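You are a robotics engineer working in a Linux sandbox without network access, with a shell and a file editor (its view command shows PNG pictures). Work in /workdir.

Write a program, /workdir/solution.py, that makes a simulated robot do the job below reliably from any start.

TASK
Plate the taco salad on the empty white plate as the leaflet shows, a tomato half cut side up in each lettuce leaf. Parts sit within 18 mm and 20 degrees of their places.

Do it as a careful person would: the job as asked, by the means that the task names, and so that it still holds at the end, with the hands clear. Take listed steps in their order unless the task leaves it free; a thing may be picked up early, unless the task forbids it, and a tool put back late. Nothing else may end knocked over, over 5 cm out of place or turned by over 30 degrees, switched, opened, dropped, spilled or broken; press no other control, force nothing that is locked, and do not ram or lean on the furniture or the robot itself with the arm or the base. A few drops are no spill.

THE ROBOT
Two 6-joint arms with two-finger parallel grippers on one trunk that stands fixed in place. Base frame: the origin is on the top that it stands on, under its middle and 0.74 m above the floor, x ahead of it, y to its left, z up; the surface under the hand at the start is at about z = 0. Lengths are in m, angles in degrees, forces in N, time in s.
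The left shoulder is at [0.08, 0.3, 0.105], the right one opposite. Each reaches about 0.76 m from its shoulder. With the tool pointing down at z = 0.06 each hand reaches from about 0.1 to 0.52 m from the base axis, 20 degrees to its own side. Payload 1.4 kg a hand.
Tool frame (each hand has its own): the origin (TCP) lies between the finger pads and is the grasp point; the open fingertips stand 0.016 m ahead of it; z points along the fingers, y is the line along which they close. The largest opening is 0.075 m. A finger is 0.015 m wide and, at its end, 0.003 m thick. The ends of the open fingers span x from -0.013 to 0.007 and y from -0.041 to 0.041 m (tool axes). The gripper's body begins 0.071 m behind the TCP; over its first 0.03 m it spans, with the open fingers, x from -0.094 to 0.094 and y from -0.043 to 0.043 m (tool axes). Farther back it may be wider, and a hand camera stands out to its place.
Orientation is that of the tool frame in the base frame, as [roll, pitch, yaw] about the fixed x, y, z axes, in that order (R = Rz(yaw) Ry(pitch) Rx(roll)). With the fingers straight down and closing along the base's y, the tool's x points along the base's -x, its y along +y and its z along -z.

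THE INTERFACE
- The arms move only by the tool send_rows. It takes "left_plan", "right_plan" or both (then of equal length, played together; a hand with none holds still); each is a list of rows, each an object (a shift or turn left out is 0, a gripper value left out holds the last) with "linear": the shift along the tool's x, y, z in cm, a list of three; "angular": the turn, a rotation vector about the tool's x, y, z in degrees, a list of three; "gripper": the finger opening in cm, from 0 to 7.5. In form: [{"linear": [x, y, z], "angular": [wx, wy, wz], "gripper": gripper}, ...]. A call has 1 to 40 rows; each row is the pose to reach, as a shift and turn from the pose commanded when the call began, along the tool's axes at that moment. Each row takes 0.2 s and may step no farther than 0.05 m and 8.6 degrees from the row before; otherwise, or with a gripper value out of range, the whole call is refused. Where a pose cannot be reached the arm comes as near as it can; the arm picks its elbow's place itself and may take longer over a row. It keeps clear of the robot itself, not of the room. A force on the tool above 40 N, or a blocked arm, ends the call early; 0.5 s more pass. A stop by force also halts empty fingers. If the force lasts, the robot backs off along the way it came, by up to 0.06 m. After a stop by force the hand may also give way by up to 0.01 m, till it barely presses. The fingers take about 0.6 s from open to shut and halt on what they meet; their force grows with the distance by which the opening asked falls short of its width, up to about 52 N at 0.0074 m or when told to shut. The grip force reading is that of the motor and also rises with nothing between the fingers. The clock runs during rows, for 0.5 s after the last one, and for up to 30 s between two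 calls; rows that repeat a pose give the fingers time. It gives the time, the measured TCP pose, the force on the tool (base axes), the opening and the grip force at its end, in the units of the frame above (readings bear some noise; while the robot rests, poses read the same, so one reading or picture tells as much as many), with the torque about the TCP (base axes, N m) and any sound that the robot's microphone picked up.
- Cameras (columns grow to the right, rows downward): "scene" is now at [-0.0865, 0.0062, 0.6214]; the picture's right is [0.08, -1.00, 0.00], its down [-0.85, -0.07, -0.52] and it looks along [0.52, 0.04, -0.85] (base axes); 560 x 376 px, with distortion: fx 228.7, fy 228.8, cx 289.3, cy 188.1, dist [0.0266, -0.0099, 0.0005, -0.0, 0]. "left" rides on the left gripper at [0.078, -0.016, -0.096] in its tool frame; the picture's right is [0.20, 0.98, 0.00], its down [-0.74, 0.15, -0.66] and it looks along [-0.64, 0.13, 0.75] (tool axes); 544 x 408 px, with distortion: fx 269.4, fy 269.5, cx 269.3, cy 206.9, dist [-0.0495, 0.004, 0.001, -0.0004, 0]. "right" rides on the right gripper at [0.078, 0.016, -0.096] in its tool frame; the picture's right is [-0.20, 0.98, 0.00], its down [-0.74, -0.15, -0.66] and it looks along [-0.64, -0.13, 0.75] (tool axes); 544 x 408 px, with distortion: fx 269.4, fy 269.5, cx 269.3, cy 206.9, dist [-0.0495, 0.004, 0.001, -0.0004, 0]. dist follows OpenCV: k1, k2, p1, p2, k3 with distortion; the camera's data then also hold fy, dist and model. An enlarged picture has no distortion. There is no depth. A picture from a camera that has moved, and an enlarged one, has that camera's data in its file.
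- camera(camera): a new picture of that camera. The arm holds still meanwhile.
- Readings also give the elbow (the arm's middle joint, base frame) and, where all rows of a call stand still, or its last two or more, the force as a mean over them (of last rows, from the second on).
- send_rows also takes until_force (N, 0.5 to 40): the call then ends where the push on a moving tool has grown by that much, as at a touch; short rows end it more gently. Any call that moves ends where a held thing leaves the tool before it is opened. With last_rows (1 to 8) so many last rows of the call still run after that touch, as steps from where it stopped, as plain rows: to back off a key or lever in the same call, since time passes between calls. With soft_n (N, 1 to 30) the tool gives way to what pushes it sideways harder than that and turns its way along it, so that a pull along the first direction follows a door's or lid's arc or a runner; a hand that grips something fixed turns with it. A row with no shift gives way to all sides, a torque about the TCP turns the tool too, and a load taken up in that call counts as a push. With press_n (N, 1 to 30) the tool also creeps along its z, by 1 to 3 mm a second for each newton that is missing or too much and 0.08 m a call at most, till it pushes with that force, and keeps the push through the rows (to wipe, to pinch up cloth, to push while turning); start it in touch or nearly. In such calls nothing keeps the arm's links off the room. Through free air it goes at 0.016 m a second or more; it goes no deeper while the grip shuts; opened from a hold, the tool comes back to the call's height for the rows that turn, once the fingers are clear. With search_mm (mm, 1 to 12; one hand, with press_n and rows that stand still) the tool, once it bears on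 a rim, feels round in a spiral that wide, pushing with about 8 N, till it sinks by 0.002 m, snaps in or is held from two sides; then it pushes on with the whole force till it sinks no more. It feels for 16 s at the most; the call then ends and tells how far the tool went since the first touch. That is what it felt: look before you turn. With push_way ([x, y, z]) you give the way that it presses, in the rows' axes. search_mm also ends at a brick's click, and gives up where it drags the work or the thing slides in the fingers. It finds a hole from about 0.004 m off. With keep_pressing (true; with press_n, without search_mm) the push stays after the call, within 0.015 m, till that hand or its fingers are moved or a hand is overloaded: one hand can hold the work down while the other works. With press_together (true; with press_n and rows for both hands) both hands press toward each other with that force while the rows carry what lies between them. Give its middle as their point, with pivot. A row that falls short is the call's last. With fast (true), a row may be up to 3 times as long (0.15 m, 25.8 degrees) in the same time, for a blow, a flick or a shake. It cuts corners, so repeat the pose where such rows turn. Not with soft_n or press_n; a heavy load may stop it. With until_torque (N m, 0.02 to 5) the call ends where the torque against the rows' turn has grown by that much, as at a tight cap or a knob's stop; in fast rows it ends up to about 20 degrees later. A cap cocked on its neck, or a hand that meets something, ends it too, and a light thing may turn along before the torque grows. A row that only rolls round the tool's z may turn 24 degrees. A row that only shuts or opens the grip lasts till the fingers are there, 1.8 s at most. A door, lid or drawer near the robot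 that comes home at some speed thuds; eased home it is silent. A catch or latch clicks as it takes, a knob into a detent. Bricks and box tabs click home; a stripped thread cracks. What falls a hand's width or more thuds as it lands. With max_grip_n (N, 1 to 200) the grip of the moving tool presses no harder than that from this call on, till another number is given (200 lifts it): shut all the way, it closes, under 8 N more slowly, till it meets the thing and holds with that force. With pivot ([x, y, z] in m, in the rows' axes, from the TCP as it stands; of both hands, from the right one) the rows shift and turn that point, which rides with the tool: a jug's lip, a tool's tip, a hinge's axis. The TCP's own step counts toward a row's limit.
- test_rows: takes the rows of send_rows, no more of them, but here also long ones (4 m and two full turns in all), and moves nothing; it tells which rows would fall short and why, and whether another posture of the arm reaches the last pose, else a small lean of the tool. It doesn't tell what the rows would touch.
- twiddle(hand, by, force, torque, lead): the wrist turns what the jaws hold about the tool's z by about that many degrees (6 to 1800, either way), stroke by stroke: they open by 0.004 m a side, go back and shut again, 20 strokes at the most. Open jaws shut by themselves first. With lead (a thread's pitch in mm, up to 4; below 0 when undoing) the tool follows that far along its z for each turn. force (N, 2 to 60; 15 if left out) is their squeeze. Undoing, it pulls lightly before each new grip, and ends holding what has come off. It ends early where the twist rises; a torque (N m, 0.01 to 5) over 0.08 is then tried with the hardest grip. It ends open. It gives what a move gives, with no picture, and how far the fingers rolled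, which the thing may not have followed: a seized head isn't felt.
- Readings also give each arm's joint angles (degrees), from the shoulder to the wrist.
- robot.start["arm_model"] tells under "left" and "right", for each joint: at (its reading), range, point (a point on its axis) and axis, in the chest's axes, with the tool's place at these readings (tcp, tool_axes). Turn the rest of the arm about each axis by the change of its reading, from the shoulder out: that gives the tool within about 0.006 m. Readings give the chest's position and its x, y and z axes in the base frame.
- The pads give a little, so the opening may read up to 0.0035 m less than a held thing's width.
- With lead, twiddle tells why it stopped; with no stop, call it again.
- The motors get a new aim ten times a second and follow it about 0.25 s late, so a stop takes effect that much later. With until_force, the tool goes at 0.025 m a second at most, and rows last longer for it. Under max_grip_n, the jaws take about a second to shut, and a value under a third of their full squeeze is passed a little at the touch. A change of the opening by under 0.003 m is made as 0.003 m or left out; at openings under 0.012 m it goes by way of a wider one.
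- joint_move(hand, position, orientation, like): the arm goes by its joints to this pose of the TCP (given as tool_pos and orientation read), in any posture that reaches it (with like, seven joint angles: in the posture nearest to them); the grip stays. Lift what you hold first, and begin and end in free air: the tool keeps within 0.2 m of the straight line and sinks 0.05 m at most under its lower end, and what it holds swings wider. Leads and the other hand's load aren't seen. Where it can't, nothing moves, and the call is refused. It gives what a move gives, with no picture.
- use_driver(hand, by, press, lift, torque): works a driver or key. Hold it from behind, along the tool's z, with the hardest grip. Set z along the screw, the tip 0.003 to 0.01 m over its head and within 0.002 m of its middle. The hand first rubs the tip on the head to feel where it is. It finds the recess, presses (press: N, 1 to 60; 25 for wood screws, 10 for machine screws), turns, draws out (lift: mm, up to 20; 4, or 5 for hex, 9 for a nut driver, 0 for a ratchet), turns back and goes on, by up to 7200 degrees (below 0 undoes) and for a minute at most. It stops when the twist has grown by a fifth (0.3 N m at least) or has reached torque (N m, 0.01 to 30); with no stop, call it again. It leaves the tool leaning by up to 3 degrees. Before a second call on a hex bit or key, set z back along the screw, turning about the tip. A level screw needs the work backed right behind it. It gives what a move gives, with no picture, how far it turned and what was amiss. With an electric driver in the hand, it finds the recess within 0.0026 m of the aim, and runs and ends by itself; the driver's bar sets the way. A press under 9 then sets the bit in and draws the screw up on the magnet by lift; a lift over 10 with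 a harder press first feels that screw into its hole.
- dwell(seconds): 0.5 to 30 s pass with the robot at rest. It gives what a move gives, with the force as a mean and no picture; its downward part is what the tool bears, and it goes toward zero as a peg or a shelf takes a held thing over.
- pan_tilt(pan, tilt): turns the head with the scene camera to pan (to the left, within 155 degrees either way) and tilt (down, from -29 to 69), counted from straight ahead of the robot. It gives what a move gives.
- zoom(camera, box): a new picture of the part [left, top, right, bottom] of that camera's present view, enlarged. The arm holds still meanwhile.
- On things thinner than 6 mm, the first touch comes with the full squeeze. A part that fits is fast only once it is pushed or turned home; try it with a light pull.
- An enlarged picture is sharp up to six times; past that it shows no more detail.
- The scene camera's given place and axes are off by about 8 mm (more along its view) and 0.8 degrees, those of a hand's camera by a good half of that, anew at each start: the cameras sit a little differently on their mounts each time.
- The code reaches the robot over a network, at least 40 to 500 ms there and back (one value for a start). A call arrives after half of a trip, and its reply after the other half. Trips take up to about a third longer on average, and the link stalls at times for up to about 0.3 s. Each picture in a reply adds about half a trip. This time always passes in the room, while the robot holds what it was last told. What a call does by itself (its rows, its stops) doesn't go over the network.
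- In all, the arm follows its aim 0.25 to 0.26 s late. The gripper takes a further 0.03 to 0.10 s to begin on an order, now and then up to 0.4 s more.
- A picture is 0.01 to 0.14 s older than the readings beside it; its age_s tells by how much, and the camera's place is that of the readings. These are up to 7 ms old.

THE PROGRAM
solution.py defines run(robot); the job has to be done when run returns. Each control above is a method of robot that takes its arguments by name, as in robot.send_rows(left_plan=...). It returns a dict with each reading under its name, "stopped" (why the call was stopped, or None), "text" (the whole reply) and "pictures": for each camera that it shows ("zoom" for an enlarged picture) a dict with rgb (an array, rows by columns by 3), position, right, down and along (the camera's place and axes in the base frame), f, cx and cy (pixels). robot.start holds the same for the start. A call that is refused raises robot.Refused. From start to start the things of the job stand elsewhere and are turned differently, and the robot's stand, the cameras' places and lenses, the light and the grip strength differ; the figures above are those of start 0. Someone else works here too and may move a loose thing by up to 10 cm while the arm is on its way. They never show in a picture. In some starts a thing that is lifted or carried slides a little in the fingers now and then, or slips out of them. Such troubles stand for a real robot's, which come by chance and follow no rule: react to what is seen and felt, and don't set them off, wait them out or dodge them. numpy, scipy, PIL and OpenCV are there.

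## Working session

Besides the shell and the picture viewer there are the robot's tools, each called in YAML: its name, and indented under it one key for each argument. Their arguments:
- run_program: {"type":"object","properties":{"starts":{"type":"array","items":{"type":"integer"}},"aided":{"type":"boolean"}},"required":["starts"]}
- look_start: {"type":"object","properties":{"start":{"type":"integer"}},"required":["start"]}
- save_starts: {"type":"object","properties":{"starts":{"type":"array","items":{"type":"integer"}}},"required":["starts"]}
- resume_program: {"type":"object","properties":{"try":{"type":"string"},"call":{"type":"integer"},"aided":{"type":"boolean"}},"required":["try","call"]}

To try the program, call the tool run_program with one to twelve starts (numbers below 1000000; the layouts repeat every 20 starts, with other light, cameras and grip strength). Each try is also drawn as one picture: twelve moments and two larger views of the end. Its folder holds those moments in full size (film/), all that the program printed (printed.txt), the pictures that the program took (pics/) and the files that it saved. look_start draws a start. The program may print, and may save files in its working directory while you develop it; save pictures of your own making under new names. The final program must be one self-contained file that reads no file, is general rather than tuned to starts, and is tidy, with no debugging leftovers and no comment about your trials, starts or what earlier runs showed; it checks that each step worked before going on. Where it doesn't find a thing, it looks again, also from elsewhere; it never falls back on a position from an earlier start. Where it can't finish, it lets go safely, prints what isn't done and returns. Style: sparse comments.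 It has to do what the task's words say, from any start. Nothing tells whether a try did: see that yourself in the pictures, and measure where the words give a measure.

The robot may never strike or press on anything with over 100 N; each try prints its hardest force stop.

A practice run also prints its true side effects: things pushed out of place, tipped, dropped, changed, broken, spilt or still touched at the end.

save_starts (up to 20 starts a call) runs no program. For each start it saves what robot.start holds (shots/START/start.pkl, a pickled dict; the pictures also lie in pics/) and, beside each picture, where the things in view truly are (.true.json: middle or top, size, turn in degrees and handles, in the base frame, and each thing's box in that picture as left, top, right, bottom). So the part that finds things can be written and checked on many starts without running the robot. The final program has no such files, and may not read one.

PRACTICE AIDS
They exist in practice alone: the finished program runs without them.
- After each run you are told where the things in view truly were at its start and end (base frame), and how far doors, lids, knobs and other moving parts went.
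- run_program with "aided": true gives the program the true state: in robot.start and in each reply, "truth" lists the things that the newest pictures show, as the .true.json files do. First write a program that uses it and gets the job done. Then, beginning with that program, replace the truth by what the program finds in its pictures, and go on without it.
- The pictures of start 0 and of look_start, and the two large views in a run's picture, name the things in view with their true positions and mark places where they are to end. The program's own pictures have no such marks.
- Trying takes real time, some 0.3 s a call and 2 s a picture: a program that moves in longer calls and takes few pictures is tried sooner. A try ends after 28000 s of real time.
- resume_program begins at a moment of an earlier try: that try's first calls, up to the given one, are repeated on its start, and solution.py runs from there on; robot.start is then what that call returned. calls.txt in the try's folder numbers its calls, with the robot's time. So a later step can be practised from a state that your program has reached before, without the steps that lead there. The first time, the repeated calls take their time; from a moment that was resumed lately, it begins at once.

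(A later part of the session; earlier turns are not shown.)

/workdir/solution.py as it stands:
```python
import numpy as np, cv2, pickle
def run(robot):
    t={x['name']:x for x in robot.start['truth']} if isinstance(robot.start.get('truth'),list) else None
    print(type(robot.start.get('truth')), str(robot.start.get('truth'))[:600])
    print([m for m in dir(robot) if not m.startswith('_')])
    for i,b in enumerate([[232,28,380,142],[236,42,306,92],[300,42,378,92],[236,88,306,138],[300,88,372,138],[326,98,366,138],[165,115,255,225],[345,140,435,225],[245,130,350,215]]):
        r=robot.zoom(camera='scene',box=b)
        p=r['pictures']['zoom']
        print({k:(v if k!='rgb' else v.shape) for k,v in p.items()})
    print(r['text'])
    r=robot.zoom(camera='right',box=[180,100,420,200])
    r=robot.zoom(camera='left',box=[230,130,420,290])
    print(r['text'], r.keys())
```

run_program:
  starts: [0]
  aided: true

```text
start 0: the program ran to its end; ended at 8 s after 11 calls; force stops 0; side effects: none; picture: runs/003_start0/film.png
truly, at the start (base frame, m): serving plate middle [0.356, -0.005, 0.012], turned -93.0 degrees; filled tortilla bowl middle [0.444, 0.346, 0.034], turned -146.0 degrees; salsa pot middle [0.308, 0.285, 0.022], turned 76.0 degrees; sour cream pot middle [0.167, 0.245, 0.015], turned -65.0 degrees; lettuce leaf middle [0.235, -0.225, 0.018], turned 86.0 degrees; vine tomato half middle [0.488, -0.391, 0.011], turned 99.0 degrees; lettuce leaf middle [0.3, -0.225, 0.018], turned -93.0 degrees; vine tomato half middle [0.413, -0.346, 0.015], turned 135.0 degrees; lettuce leaf middle [0.433, -0.24, 0.018], turned -96.0 degrees; vine tomato half middle [0.273, -0.417, 0.011], turned 110.0 degrees; lime wedge middle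 [0.311, -0.355, 0.019], turned -90.0 degrees; lime wedge middle [0.256, -0.355, 0.019], turned -84.0 degrees; prep board middle [0.352, 0.29, 0.004], turned -96.0 degrees; prep board middle [0.35, -0.295, 0.004], turned -90.0 degrees; checked tea towel middle [0.367, 0.535, 0.024], its own corners [[0.404, 0.484, 0.001], [0.246, 0.552, 0.001], [0.293, 0.468, 0.001], [0.553, 0.599, 0.001]], 17% lying open; plating leaflet middle [0.625, 0.0, 0.133], turned -90.0 degrees
truly, at the end (base frame, m): serving plate middle [0.356, -0.005, 0.012], turned -93.0 degrees; filled tortilla bowl middle [0.444, 0.346, 0.034], turned -146.0 degrees; salsa pot middle [0.308, 0.285, 0.022], turned 76.0 degrees; sour cream pot middle [0.167, 0.245, 0.015], turned -65.0 degrees; lettuce leaf middle [0.235, -0.225, 0.018], turned 86.0 degrees; vine tomato half middle [0.488, -0.391, 0.011], turned 99.0 degrees; lettuce leaf middle [0.3, -0.225, 0.018], turned -93.0 degrees; vine tomato half middle [0.413, -0.346, 0.015], turned 135.0 degrees; lettuce leaf middle [0.433, -0.24, 0.018], turned -96.0 degrees; vine tomato half middle [0.273, -0.417, 0.011], turned 110.0 degrees; lime wedge middle [0.311, -0.355, 0.019], turned -90.0 degrees; lime wedge middle [0.256, -0.355, 0.019], turned -84.0 degrees; prep board middle [0.352, 0.29, 0.004], turned -96.0 degrees; prep board middle [0.35, -0.295, 0.004], turned -90.0 degrees; checked tea towel middle [0.367, 0.535, 0.024], its own corners [[0.404, 0.484, 0.001], [0.246, 0.552, 0.001], [0.293, 0.468, 0.001], [0.553, 0.599, 0.001]], 17% lying open; plating leaflet middle [0.625, 0.0, 0.133], turned -90.0 degrees
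62,  0.6214]), 'right': array([ 0.0842, -0.9965,  0.    ]), 'down': array([-0.8502, -0.0718, -0.5216]), 'along': array([ 0.5197,  0.0439, -0.8532]), 'f': 762.5, 'cx': 224.6, 'cy': 528.3, 'age_s': 0.045, 'rgb': (375, 560, 3)}
{'position': array([-0.0865,  0.0062,  0.6214]), 'right': array([ 0.0842, -0.9965,  0.    ]), 'down': array([-0.8502, -0.0718, -0.5216]), 'along': array([ 0.5197,  0.0439, -0.8532]), 'f': 1743.6, 'cx': 418.5, 'cy': 1103.8, 'age_s': 0.043, 'rgb': (375, 560, 3)}
{'position': array([-0.0865,  0.0062,  0.6214]), 'right': array([ 0.0842, -0.9965,  0.    ]), 'down': array([-0.8502, -0.0718, -0.5216]), 'along': array([ 0.5197,  0.0439, -0.8532]), 'f': 1653.0, 'cx': -76.6, 'cy': 1055.8, 'age_s': 0.042, 'rgb': (375, 560, 3)}
{'position': array([-0.0865,  0.0062,  0.6214]), 'right': array([ 0.0842, -0.9965,  0.    ]), 'down': array([-0.8502, -0.0718, -0.5216]), 'along': array([ 0.5197,  0.0439, -0.8532]), 'f': 1729.2, 'cx': 418.0, 'cy': 753.3, 'age_s': 0.028, 'rgb': (375, 560, 3)}
{'position': array([-0.0865,  0.0062,  0.6214]), 'right': array([ 0.0842, -0.9965,  0.    ]), 'down': array([-0.8502, -0.0718, -0.5216]), 'along': array([ 0.5197,  0.0439, -0.8532]), 'f': 1726.3, 'cx': -71.1, 'cy': 752.1, 'age_s': 0.037, 'rgb': (375, 560, 3)}
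{'position': array([-0.0865,  0.0062,  0.6214]), 'right': array([ 0.0842, -0.9965,  0.    ]), 'down': array([-0.8502, -0.0718, -0.5216]), 'along': array([ 0.5197,  0.0439, -0.8532]), 'f': 2157.0, 'cx': -252.7, 'cy': 846.0, 'age_s': 0.026, 'rgb': (375, 560, 3)}
{'position': array([-0.0865,  0.0062,  0.6214]), 'right': array([ 0.0842, -0.9965,  0.    ]), 'down': array([-0.8502, -0.0718, -0.5216]), 'along': array([ 0.5197,  0.0439, -0.8532]), 'f': 782.5, 'cx': 549.6, 'cy': 249.3, 'age_s': 0.028, 'rgb': (375, 560, 3)}
{'position': array([-0.0865,  0.0062,  0.6214]), 'right': array([ 0.0842, -0.9965,  0.    ]), 'down': array([-0.8502, -0.0718, -0.5216]), 'along': array([ 0.5197,  0.0439, -0.8532]), 'f': 1013.7, 'cx': -163.2, 'cy': 212.4, 'age_s': 0.048, 'rgb': (375, 560, 3)}
{'position': array([-0.0865,  0.0062,  0.6214]), 'right': array([ 0.0842, -0.9965,  0.    ]), 'down': array([-0.8502, -0.0718, -0.5216]), 'along': array([ 0.5197,  0.0439, -0.8532]), 'f': 1011.7, 'cx': 243.8, 'cy': 256.6, 'age_s': 0.05, 'rgb': (375, 560, 3)}
4.42 times; it has an f, cx and cy of its own
2.51 times; it has an f, cx and cy of its own dict_keys(['stopped', 'text', '2.51 times; it has an f, cx and cy of its own', 'truth', 'pictures'])
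```

```bash
cd /workdir/runs/003_start0; ls -R . | head -60; head -c 1500 printed.txt; cat calls.txt; python3 - <<'E'
import cv2,numpy as np,glob
fs=sorted(glob.glob('pics/*zoom*.png'))
print(fs)
ims=[cv2.resize(cv2.imread(f),(560,375)) for f in fs]
cv2.imwrite('/tmp/a.png',np.vstack([np.hstack(ims[0:2]),np.hstack(ims[2:4]),np.hstack(ims[4:6])]))
cv2.imwrite('/tmp/b.png',np.vstack([np.hstack(ims[6:8]),np.hstack(ims[9:11])]))
E
```

```text
.:
calls.txt
film
film.png
pics
printed.txt
solution.py

./film:
00_0s.png
01_0s.png
02_0s.png
03_5s.png
04_5s.png
05_5s.png
06_5s.png
07_5s.png
08_5s.png
09_8s.png
10_8s.png
11_8s.png

./pics:
000_left.json
000_left.png
000_right.json
000_right.png
000_scene.json
000_scene.png
001_zoom.json
001_zoom.png
002_zoom.json
002_zoom.png
003_zoom.json
003_zoom.png
004_zoom.json
004_zoom.png
005_zoom.json
005_zoom.png
006_zoom.json
006_zoom.png
007_zoom.json
007_zoom.png
008_zoom.json
008_zoom.png
010_zoom.json
010_zoom.png
011_zoom.json
011_zoom.png
012_zoom.json
012_zoom.png
<class 'list'> [{'name': 'serving plate', 'centre': [0.356, -0.005, 0.012], 'size': [0.292, 0.292, 0.024], 'yaw': -93.0, 'tilt': 0, 'foot_top_z': [0.0, 0.024]}, {'name': 'filled tortilla bowl', 'centre': [0.444, 0.346, 0.034], 'size': [0.118, 0.118, 0.054], 'yaw': -146.0, 'tilt': 0, 'foot_top_z': [0.007, 0.061]}, {'name': 'salsa pot', 'centre': [0.308, 0.285, 0.022], 'size': [0.045, 0.045, 0.03], 'yaw': 76.0, 'tilt': 0, 'foot_top_z': [0.007, 0.037]}, {'name': 'sour cream pot', 'centre': [0.167, 0.245, 0.015], 'size': [0.045, 0.045, 0.03], 'yaw': -65.0, 'tilt': 0, 'foot_top_z': [0.0, 0.03]}, {'name': 'lettuce
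['Refused', 'start']
{'position': array([-0.0865,  0.0062,  0.6214]), 'right': array([ 0.0842, -0.9965,  0.    ]), 'down': array([-0.8502, -0.0718, -0.5216]), 'along': array([ 0.5197,  0.0439, -0.8532]), 'f': 762.5, 'cx': 224.6, 'cy': 528.3, 'age_s': 0.045, 'rgb': (375, 560, 3)}
{'position': array([-0.0865,  0.0062,  0.6214]), 'right': array([ 0.0842, -0.9965,  0.    ]), 'down': array([-0.8502, -0.0718, -0.5216]), 'along': array([ 0.5197,  0.0439, -0.8532]), 'f': 1743.6, 'cx': 418.5, 'cy': 1103.8, 'age_s': 0.043, 'rgb': (375, 560, 3)}
{'position': array([-0.0865,  0.0062,  0.6214]), 'right': array([ 0.0842, -0.9965,  0.    ]), 'down': array([-0.8502, -0.0718, -0.5216]), 'along': array([ 0.5197,  0.0439, -0.8532]), 'f': 1653.0, 'cx': -76.6, 'cy': 1055.8, 'age_s': 0.042, 'rgb': (375, 560, 3)}
{'position': array([-0.0865,  0.0062,  0.6214]), 'right': array([ 0.0842, -0.9965,1 0.3 s zoom
2 0.9 s zoom
3 1.5 s zoom
4 2.2 s zoom
5 2.8 s zoom
6 3.6 s zoom
7 4.3 s zoom
8 5.1 s zoom
9 5.8 s zoom
10 6.4 s zoom
11 7.2 s zoom
['pics/001_zoom.png', 'pics/002_zoom.png', 'pics/003_zoom.png', 'pics/004_zoom.png', 'pics/005_zoom.png', 'pics/006_zoom.png', 'pics/007_zoom.png', 'pics/008_zoom.png', 'pics/010_zoom.png', 'pics/011_zoom.png', 'pics/012_zoom.png']
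```

View /tmp/a.png

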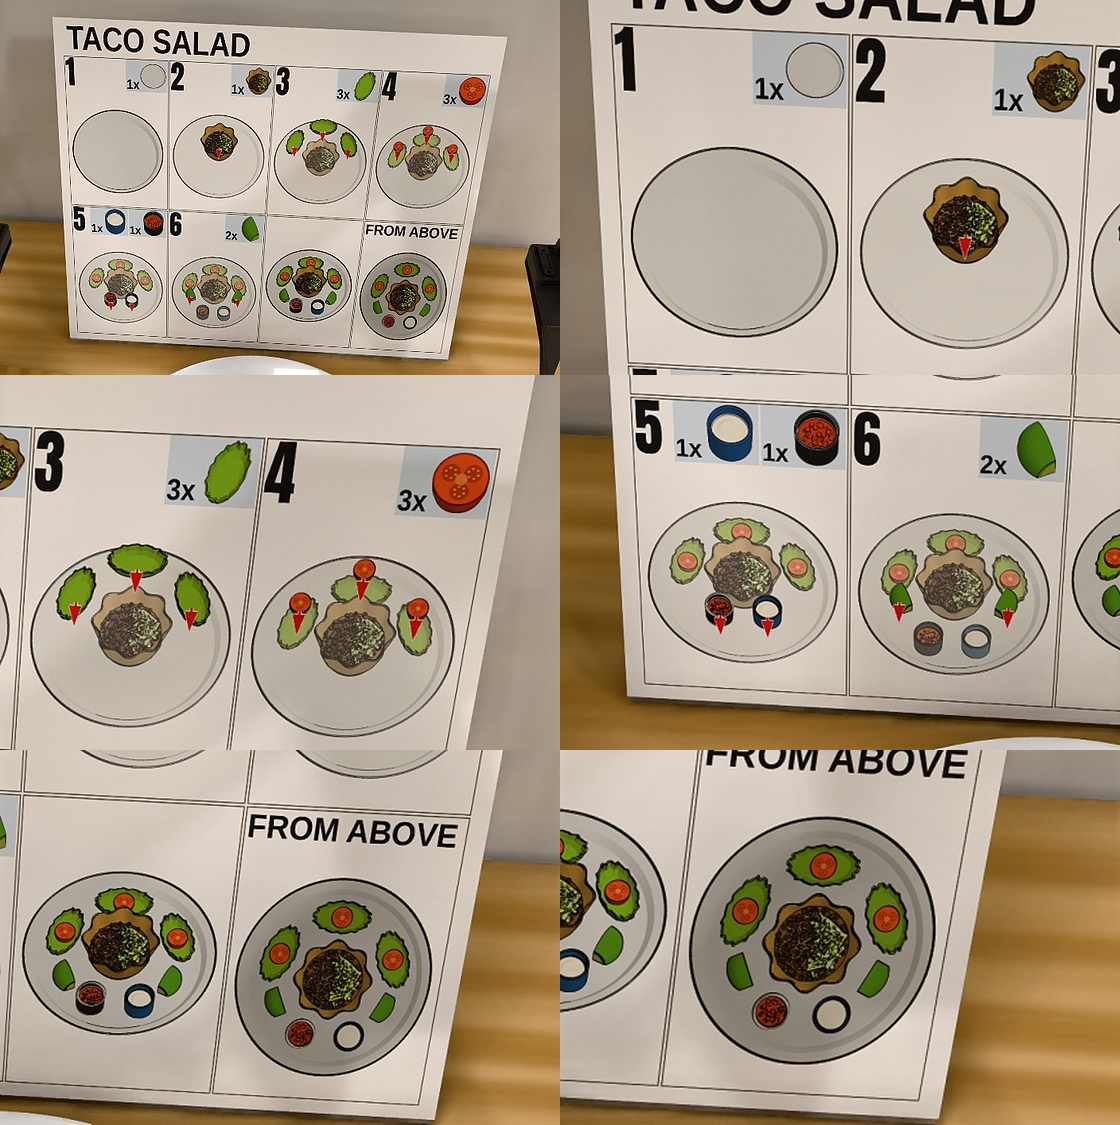

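View /tmp/b.png

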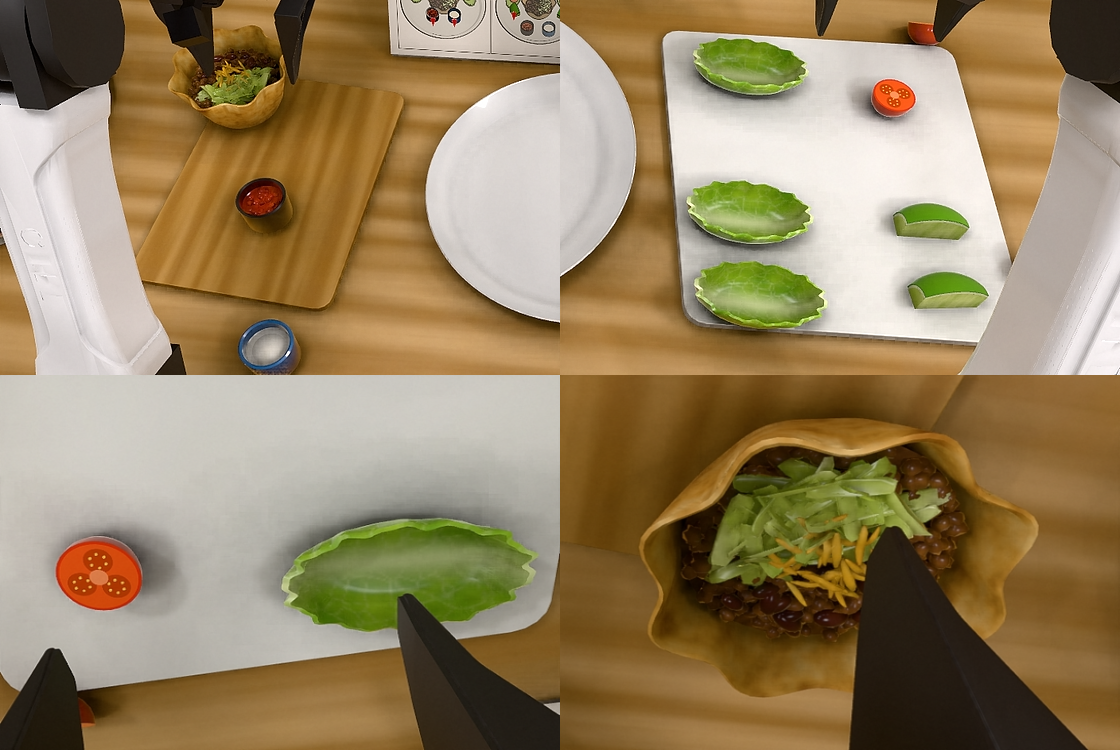

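View /workdir/runs/003_start0/film.png

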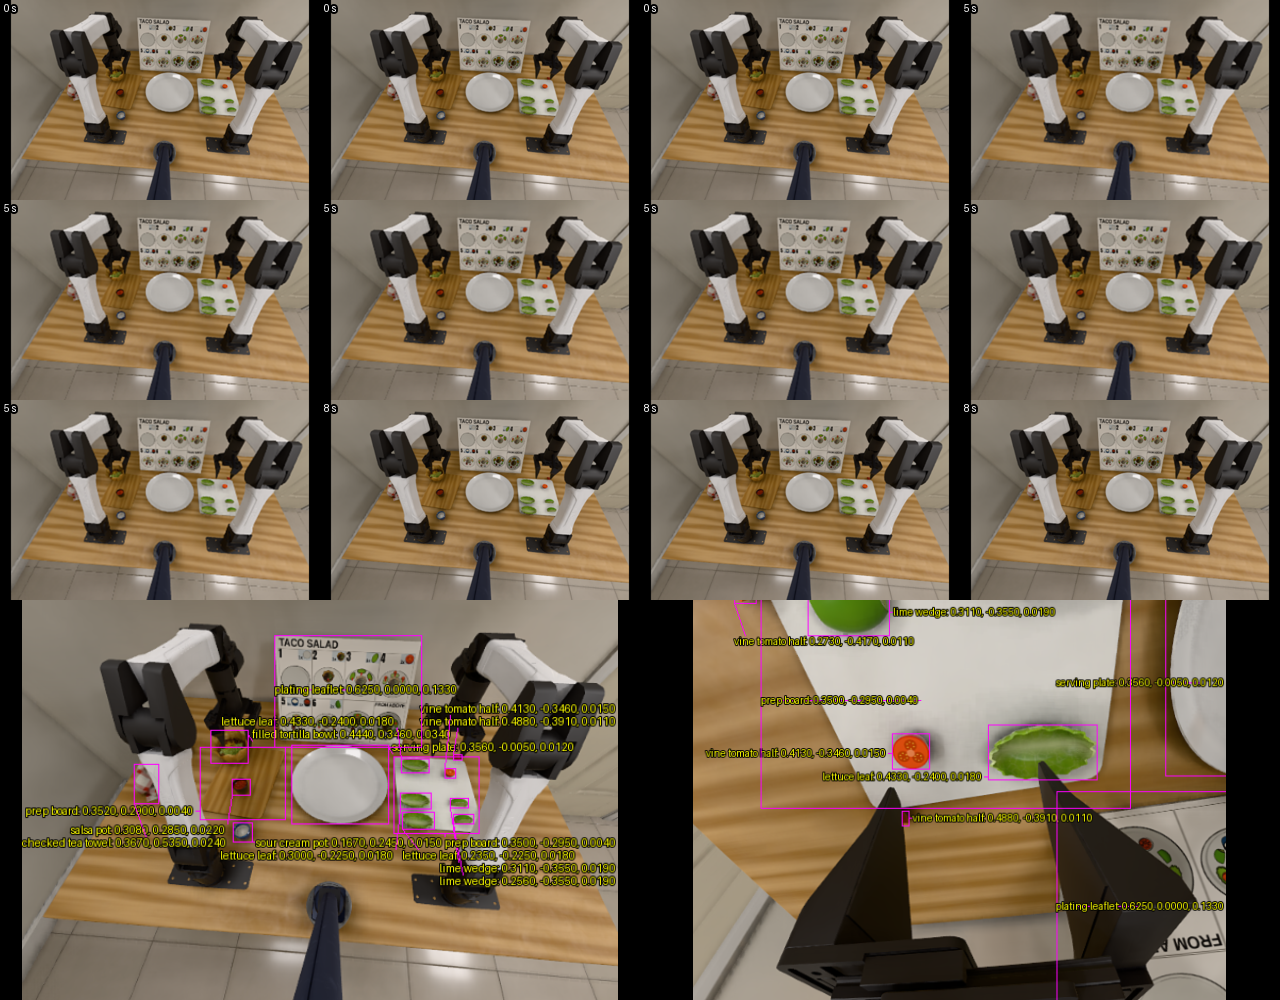

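```bash
mkdir -p /workdir/dev; cd /workdir/dev; cat > kin.py <<'E'
import numpy as np
from scipy.spatial.transform import Rotation as Rot
def rodr(v):
    a=np.linalg.norm(v)
    if a<1e-12: return np.eye(3)
    k=v/a; K=np.array([[0,-k[2],k[1]],[k[2],0,-k[0]],[-k[1],k[0],0]])
    return np.eye(3)+np.sin(a)*K+(1-np.cos(a))*K@K
def logR(R): return Rot.from_matrix(R).as_rotvec()
J=[0,1,3,4,5,6]
class Kin:
    def __init__(s,start,side):
        m=start['arm_model'][side]
        c=np.array(start['chest position']);A=np.array(start['chest axes']).T
        s.q0=np.radians(m['at'])[J]; s.lim=np.radians(m['range'])[J]
        s.pt=np.array(m['point'])[J]@A.T+c; s.ax=np.array(m['axis'])[J]@A.T
        s.ax/=np.linalg.norm(s.ax,axis=1)[:,None]
        s.p0=A@np.array(m['tcp'])+c; s.R0=Rot.from_matrix(A@np.array(m['tool_axes']).T).as_matrix()
    def fk(s,q,full=False):
        R=np.eye(3);t=np.zeros(3);P=[];A=[]
        for i in range(6):
            P.append(R@s.pt[i]+t);A.append(R@s.ax[i])
            Ri=rodr(s.ax[i]*(q[i]-s.q0[i]))
            t=t+R@(s.pt[i]-Ri@s.pt[i]);R=R@Ri
        p=R@s.p0+t;R=R@s.R0
        return (p,R,np.array(P),np.array(A)) if full else (p,R)
    def ik(s,p,R,q=None):
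        if q is None:
            q=s.q0.copy(); d=p-s.pt[0]; q[0]=np.arctan2(d[1],d[0])*s.ax[0][2]
        q=q.copy()
        for it in range(60):
            pp,RR,P,A=s.fk(q,True)
            e=np.r_[p-pp,0.2*logR(R@RR.T)]
            if np.linalg.norm(e)<1e-4: break
            Jm=np.vstack([np.cross(A,pp-P).T,0.2*A.T])
            dq=np.linalg.solve(Jm.T@Jm+1e-5*np.eye(6),Jm.T@e)
            dq*=min(1,0.4/np.abs(dq).max())
            q=np.clip(q+dq,s.lim[:,0],s.lim[:,1])
        return q,np.linalg.norm(e)
def down(yaw,tilt=0,tdir=None):
    R=rodr(np.array([0,0,yaw]))@np.diag([-1.,1,-1])
    if tdir is None: tdir=yaw
    return rodr(tilt*np.array([np.sin(tdir),-np.cos(tdir),0]))@R
E
python3 - <<'E'
import pickle,numpy as np
from kin import *
st=pickle.load(open('../shots/0/start.pkl','rb'))
K=Kin(st,'right')
for tilt in [0,10,20,30,45]:
  for z in [0.02,0.06,0.1,0.15,0.2]:
    ok=[]
    for r in np.arange(0.04,0.8,0.01):
        p=np.array([0.06+r,-0.3,z])
        q,e=K.ik(p,down(0,np.radians(tilt)))
        if e<3e-4: ok.append((r,np.degrees(q).round()))
    print(tilt,z,round(ok[0][0],2),round(ok[-1][0],2),ok[0][1],ok[-1][1])
E
```

```text
0 0.02 0.04 0.46 [  0. -45. 156.  69.  90.   0.] [ 0. 62. 34. 84. 90.  0.]
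0 0.06 0.04 0.44 [  0. -45. 147.  79.  90.   0.] [ 0. 55. 39. 86. 90.  0.]
0 0.1 0.04 0.41 [  0. -44. 137.  87.  90.   0.] [ 0. 45. 48. 87. 90.  0.]
0 0.15 0.11 0.34 [  0. -26. 119.  87.  90.   0.] [ 0. 26. 67. 87. 90.  0.]Traceback (most recent call last):
  File "<stdin>", line 12, in <module>
IndexError: list index out of range
```

```bash
cd /workdir/dev; python3 - <<'E'
import pickle,numpy as np
from kin import *
st=pickle.load(open('../shots/0/start.pkl','rb'))
K=Kin(st,'right')
for tilt in [-20,-10,0,5,10,15,20,30,45,60]:
  s=''
  for z in [0.02,0.06,0.1,0.15,0.2,0.25]:
    ok=[]
    for r in np.arange(0.04,0.8,0.01):
        p=np.array([0.06+r,-0.3,z])
        q,e=K.ik(p,down(0,np.radians(tilt)))
        if e<3e-4: ok.append((r,np.degrees(q).round()))
    s+=f' z{z}:'+(f'{ok[0][0]:.2f}-{ok[-1][0]:.2f}' if ok else 'none     ')
  print(tilt,s)
E
```

```text
-20  z0.02:0.04-0.35 z0.06:0.04-0.31 z0.1:0.04-0.25 z0.15:none      z0.2:none      z0.25:none     
-10  z0.02:0.04-0.41 z0.06:0.04-0.38 z0.1:0.04-0.33 z0.15:none      z0.2:none      z0.25:none     
0  z0.02:0.04-0.46 z0.06:0.04-0.44 z0.1:0.04-0.41 z0.15:0.11-0.34 z0.2:none      z0.25:none     
5  z0.02:0.04-0.48 z0.06:0.04-0.47 z0.1:0.04-0.44 z0.15:0.09-0.39 z0.2:none      z0.25:none     
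10  z0.02:0.04-0.50 z0.06:0.04-0.49 z0.1:0.04-0.47 z0.15:0.08-0.42 z0.2:0.16-0.34 z0.25:none     
15  z0.02:0.04-0.53 z0.06:0.04-0.51 z0.1:0.04-0.49 z0.15:0.07-0.46 z0.2:0.13-0.40 z0.25:none     
20  z0.02:0.04-0.55 z0.06:0.04-0.53 z0.1:0.04-0.52 z0.15:0.06-0.49 z0.2:0.11-0.44 z0.25:0.20-0.35
30  z0.02:0.06-0.59 z0.06:0.04-0.58 z0.1:0.04-0.56 z0.15:0.05-0.53 z0.2:0.08-0.50 z0.25:0.13-0.45
45  z0.02:0.13-0.66 z0.06:0.10-0.65 z0.1:0.07-0.63 z0.15:0.04-0.61 z0.2:0.05-0.58 z0.25:0.07-0.54
60  z0.02:0.25-0.71 z0.06:0.18-0.71 z0.1:0.15-0.69 z0.15:0.11-0.68 z0.2:0.04-0.65 z0.25:0.04-0.62
```

```bash
cd /workdir; cat dev/kin.py > solution.py; cat >> solution.py <<'E'
import time,pickle
def Rof(o): return Rot.from_euler('xyz',o,degrees=True).as_matrix()
def eul(R): return Rot.from_matrix(R).as_euler('xyz',degrees=True).tolist()
def run(robot):
    t=time.time()
    def show(r,n):
        nonlocal t
        print('==',n,round(time.time()-t,1),list(r['pictures'].keys()) if 'pictures' in r else None); t=time.time()
    r=robot.send_rows(right_plan=[{'linear':[0,0,0]}]*2); show(r,'still'); print(r['text'])
    r=robot.send_rows(right_plan=[{'linear':[0,0,-2]}]); show(r,'up'); print(r['right_tool_pos'],r['right_orientation'])
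    r=robot.send_rows(right_plan=[{'linear':[0,0,2]}]); show(r,'dn'); print(r['right_tool_pos'],r['right_orientation'])
    r=robot.test_rows(right_plan=[{'linear':[-30,0,2]}]); print(r['text'])
    R=down(0.5,np.radians(75),0.5)
    r=robot.joint_move(hand='right',position=[0.44,-0.17,0.10],orientation=eul(R)); show(r,'jm'); print(r['text'],eul(R))
    r=robot.camera(camera='right'); show(r,'cam')
    r=robot.camera(camera='scene'); show(r,'cam')
    R=down(0.,np.radians(0),0.5)
    r=robot.joint_move(hand='right',position=[0.25,-0.02,0.10],orientation=eul(R)); show(r,'jm'); print(r['right_tool_pos'],r['right_orientation'])
    r=robot.camera(camera='right'); show(r,'cam')
    r=robot.zoom(camera='scene',box=[200,90,400,240])
    R=down(np.pi/2,np.radians(0),0.5)
    r=robot.joint_move(hand='right',position=[0.25,-0.02,0.10],orientation=eul(R)); show(r,'jm'); print(r['right_tool_pos'],r['right_orientation'])
    r=robot.zoom(camera='scene',box=[200,90,400,240])
    r=robot.pan_tilt(pan=0,tilt=45); show(r,'pt'); print(r['text'][-200:])
E
```

```text
(no output)
```

run_program:
  starts: [0]
  aided: true

```text
start 0: the program ran to its end; ended at 15 s after 13 calls; force stops 0; side effects: none; picture: runs/004_start0/film.png
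truly, at the start (base frame, m): serving plate middle [0.356, -0.005, 0.012], turned -93.0 degrees; filled tortilla bowl middle [0.444, 0.346, 0.034], turned -146.0 degrees; salsa pot middle [0.308, 0.285, 0.022], turned 76.0 degrees; sour cream pot middle [0.167, 0.245, 0.015], turned -65.0 degrees; lettuce leaf middle [0.235, -0.225, 0.018], turned 86.0 degrees; vine tomato half middle [0.488, -0.391, 0.011], turned 99.0 degrees; lettuce leaf middle [0.3, -0.225, 0.018], turned -93.0 degrees; vine tomato half middle [0.413, -0.346, 0.015], turned 135.0 degrees; lettuce leaf middle [0.433, -0.24, 0.018], turned -96.0 degrees; vine tomato half middle [0.273, -0.417, 0.011], turned 110.0 degrees; lime wedge middle [0.311, -0.355, 0.019], turned -90.0 degrees; lime wedge middle [0.256, -0.355, 0.019], turned -84.0 degrees; prep board middle [0.352, 0.29, 0.004], turned -96.0 degrees; prep board middle [0.35, -0.295, 0.004], turned -90.0 degrees; checked tea towel middle [0.367, 0.535, 0.024], its own corners [[0.404, 0.484, 0.001], [0.246, 0.552, 0.001], [0.293, 0.468, 0.001], [0.553, 0.599, 0.001]], 17% lying open; plating leaflet middle [0.625, 0.0, 0.133], turned -90.0 degrees
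truly, at the end (base frame, m): serving plate middle [0.356, -0.005, 0.012], turned -93.0 degrees; filled tortilla bowl middle [0.444, 0.346, 0.034], turned -146.0 degrees; salsa pot middle [0.308, 0.285, 0.022], turned 76.0 degrees; sour cream pot middle [0.167, 0.245, 0.015], turned -65.0 degrees; lettuce leaf middle [0.235, -0.225, 0.018], turned 86.0 degrees; lettuce leaf middle [0.293, -0.225, 0.018], turned -89.0 degrees; lettuce leaf middle [0.433, -0.24, 0.018], turned -96.0 degrees; prep board middle [0.352, 0.29, 0.004], turned -96.0 degrees; checked tea towel middle [0.367, 0.535, 0.024], its own corners [[0.404, 0.484, 0.001], [0.246, 0.552, 0.001], [0.293, 0.468, 0.001], [0.553, 0.599, 0.001]], 17% lying open; prep board middle [0.35, -0.295, 0.004], turned -90.0 degrees; plating leaflet middle [0.625, 0.0, 0.133], turned -90.0 degrees
== still 0.8 []
time: 1.2
left_tool_pos: [0.3984, 0.2967, 0.1134]
left_orientation: [-179.8, -1.0, 179.9]
left_contact_force: [0.9, -0.1, 0.4]
left_mean force: [0.16, 0.01, -0.07]
left_torque: [-0.01, 0.01, 0.03]
left_gripper_width: 0.075
left_grasp_force: 0.0
left_joint angles: [0.4, 25.7, 0.0, 75.8, 79.5, 89.8, 0.3]
left_elbow: [0.195, 0.2991, 0.3429]
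right_tool_pos: [0.3982, -0.2971, 0.1203]
right_orientation: [179.8, -1.6, -179.9]
right_contact_force: [0.4, -0.3, 0.9]
right_mean force: [0.06, 0.07, -0.24]
right_torque: [0.0, -0.05, 0.0]
right_gripper_width: 0.075
right_grasp_force: 0.0
right_joint angles: [0.4, 26.4, 0.0, 73.4, 81.9, 89.8, 0.3]
right_elbow: [0.197, -0.299, 0.342]
right joints allow a turn about the tool's z of: [120.0, -120.0]
chest position: [-0.0, -0.0001, 0.1049]
chest axes: [[1.0, 0.0, 0.0], [0.0, 1.0, 0.0], [0.0, 0.0, 1.0]]
head pan, tilt: [4.8, 58.6]
== up 0.8 []
[0.3977, -0.2966, 0.1418] [179.8, -1.3, -179.9]
== dn 0.8 []
[0.3975, -0.2976, 0.1191] [179.8, -2.0, -180.0]
right hand would fall short: row 1 (row 1: joint 4 at its end (1 is at the shoulder); short by 0.255 m and 0.0 degrees; no clear posture reaches the last pose from here)
== jm 2.0 []
time: 6.2
left_tool_pos: [0.3984, 0.2967, 0.1134]
left_orientation: [-179.8, -1.0, 179.9]
left_contact_force: [1.0, -0.1, -0.3]
left_torque: [0.02, 0.0, 0.0]
left_gripper_width: 0.075
left_grasp_force: 0.0
left_joint angles: [0.4, 25.7, 0.0, 75.8, 79.5, 89.8, 0.3]
left_elbow: [0.195, 0.2991, 0.3429]
right_tool_pos: [0.4414, -0.1702, 0.1013]
right_orientation: [180.0, 75.3, -151.7]
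right_contact_force: [2.3, -0.1, -0.4]
right_torque: [0.03, 0.09, 0.02]
right_gripper_width: 0.075
right_grasp_force: 0.0
right_joint angles: [13.2, -6.1, 0.0, 149.9, -38.6, 75.4, -3.9]
right_elbow: [0.052, -0.3019, 0.3681]
chest position: [-0.0, -0.0001, 0.1049]
chest axes: [[1.0, 0.0, 0.0], [0.0, 1.0, 0.0], [0.0, 0.0, 1.0]]
head pan, tilt: [4.8, 58.6] [-180.0, 75.00000000000001, -151.35211024345884]
== cam 1.3 ['right']
== cam 0.9 ['scene']
== jm 1.7 []
[0.249, -0.0201, 0.1002] [179.9, -0.3, -179.8]
== cam 0.9 ['right']
== jm 2.5 []
[0.2502, -0.0201, 0.1004] [180.0, 0.2, -90.0]
== pt 2.2 []
0.0, 82.5, 74.5, 89.9, -30.4]
right_elbow: [0.1221, -0.1939, 0.3479]
chest position: [-0.0, -0.0001, 0.1049]
chest axes: [[1.0, 0.0, 0.0], [0.0, 1.0, 0.0], [0.0, 0.0, 1.0]]
head pan, tilt: [0.1, 45.0]
```

```bash
cd /workdir/runs/004_start0; ls pics; cat calls.txt; python3 - <<'E'
import cv2,numpy as np,glob
fs=[f for f in sorted(glob.glob('pics/*.png')) if not f.startswith('pics/000')]
print(fs)
ims=[cv2.resize(cv2.imread(f),(560,400)) for f in fs]
ims.append(ims[0]*0)
cv2.imwrite('/tmp/a.png',np.vstack([np.hstack(ims[0:2]),np.hstack(ims[2:4]),np.hstack(ims[4:6])]))
E
```

```text
000_left.json
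000_left.png
000_right.json
000_right.png
000_scene.json
000_scene.png
007_right.json
007_right.png
008_scene.json
008_scene.png
010_right.json
010_right.png
011_zoom.json
011_zoom.png
014_zoom.json
014_zoom.png
1 1.2 s send_rows
2 2.4 s send_rows
3 3.6 s send_rows
4 4.0 s test_rows
5 6.2 s joint_move
6 6.7 s camera
7 7.3 s camera
8 9.5 s joint_move
9 10.0 s camera
10 10.8 s zoom
11 12.7 s joint_move
12 13.2 s zoom
13 15.0 s pan_tilt
['pics/007_right.png', 'pics/008_scene.png', 'pics/010_right.png', 'pics/011_zoom.png', 'pics/014_zoom.png']
```

View /tmp/a.png

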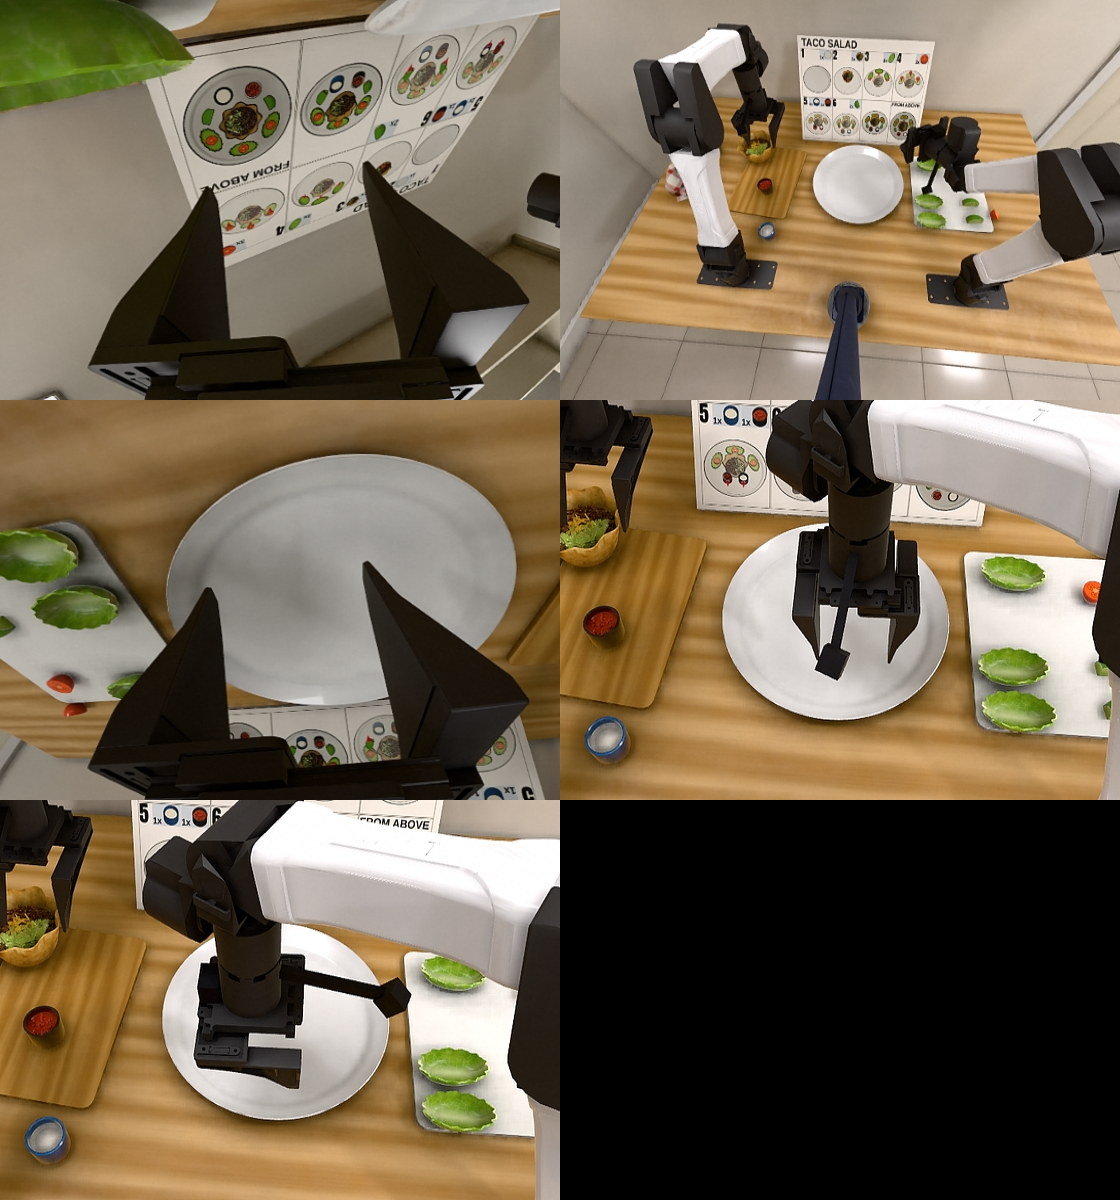

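```bash
cd /workdir/dev; cat > rect.py <<'E'
import cv2,json,numpy as np
from scipy.optimize import least_squares
d='../runs/003_start0/pics/'
def load(n):
    j=json.load(open(d+n+'.json')); return cv2.imread(d+n+'.png'),j
im,j=load('001_zoom')
def ray(j,u,v):
    return np.array(j['right'])*(u-j['cx'])/j['f']+np.array(j['down'])*(v-j['cy'])/j['f']+np.array(j['along'])
cs=[(52.5,16.5),(506.5,37),(448.5,359),(68.5,339)]
C=np.array(j['position'])
from kin import rodr
def proj(j,P):
    Q=P-np.array(j['position']); z=Q@j['along']
    return np.stack([Q@j['right']/z*j['f']+j['cx'],Q@j['down']/z*j['f']+j['cy']],-1)
def pts(x,uv):
    R=rodr(x[3:6]); return x[:3]+uv[:,:1]*(R@[0,-1,0])+uv[:,1:]*(R@[0,0,1])
def f(x):
    h=x[6]
    return (proj(j,pts(x,np.array([[-.21,h],[.21,h],[.21,0],[-.21,0]])))-cs).ravel()
r=least_squares(f,[0.53,0,0,0,0.4,0,0.28]);print(r.x,r.fun.round(1))
x=r.x
for n,c,s,out in [('006_zoom',(0.153,0.0545),0.055,'ra.png'),('001_zoom',(0,0.14),0.215,'rb.png')]:
    im,j=load(n)
    N=1000
    g=np.stack(np.meshgrid(np.linspace(-s,s,N)+c[0],np.linspace(s,-s,N)+c[1]),-1).reshape(-1,2)
    uv=proj(j,pts(x,g)).reshape(N,N,2).astype(np.float32)
    cv2.imwrite('/tmp/'+out,cv2.remap(im,uv[...,0],uv[...,1],cv2.INTER_CUBIC))
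E
python3 rect.py
```

```text
[0.52258688 0.02083588 0.00625821 0.00722408 0.54770243 0.02950508
 0.2992654 ] [-0.1 -0.1 -0.1  0.1  0.2  0.1  0.2 -0.1]
```

View /tmp/ra.png

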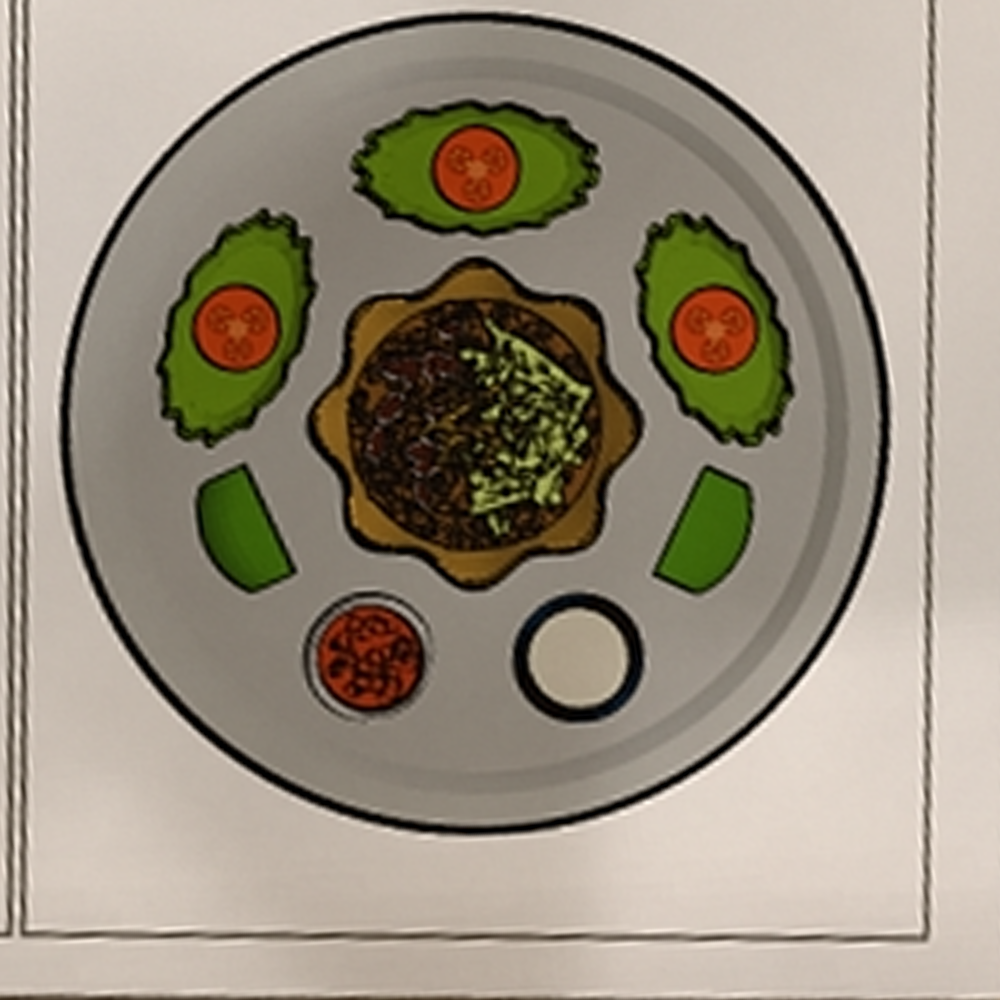

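```bash
cd /workdir; cat dev/kin.py > solution.py; cat >> solution.py <<'E'
import time,pickle
def Rof(o): return Rot.from_euler('xyz',o,degrees=True).as_matrix()
def eul(R): return Rot.from_matrix(R).as_euler('xyz',degrees=True).tolist()
def run(robot):
    rec=[]
    rng=np.random.default_rng(1)
    st=robot.start
    def park(side):
        s=1 if side=='left' else -1
        robot.joint_move(hand=side,position=[0.10,s*0.56,0.16],orientation=eul(down(s*1.4,0.2)))
    park('left');park('right')
    r=robot.camera(camera='scene'); rec.append(('scene',None,r))
    T=r['truth']
    pc=np.array([t['centre'] for t in T if t['name']=='serving plate'][0])
    for side in ['right','left']:
        s=1 if side=='left' else -1
        K=Kin(st,side)
        n=0
        while n<16:
            p=np.array([rng.uniform(0.18,0.46),pc[1]+s*rng.uniform(-0.05,0.33),rng.uniform(0.085,0.11)])
            d=p-K.pt[0]; az=np.arctan2(d[1],d[0])
            R=down(az+rng.uniform(-1.5,1.5),rng.uniform(0,0.25),az)
            q,e=K.ik(p,R)
            if e>3e-4: continue
            try: m=robot.joint_move(hand=side,position=p.tolist(),orientation=eul(R))
            except robot.Refused as ex: print(ex); continue
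            r=robot.camera(camera=side); rec.append((side,m,r)); n+=1
        park(side)
    pickle.dump((dict(st),[(a,b and dict(b),dict(c)) for a,b,c in rec]),open('rec.pkl','wb'))
E
```

```text
(no output)
```

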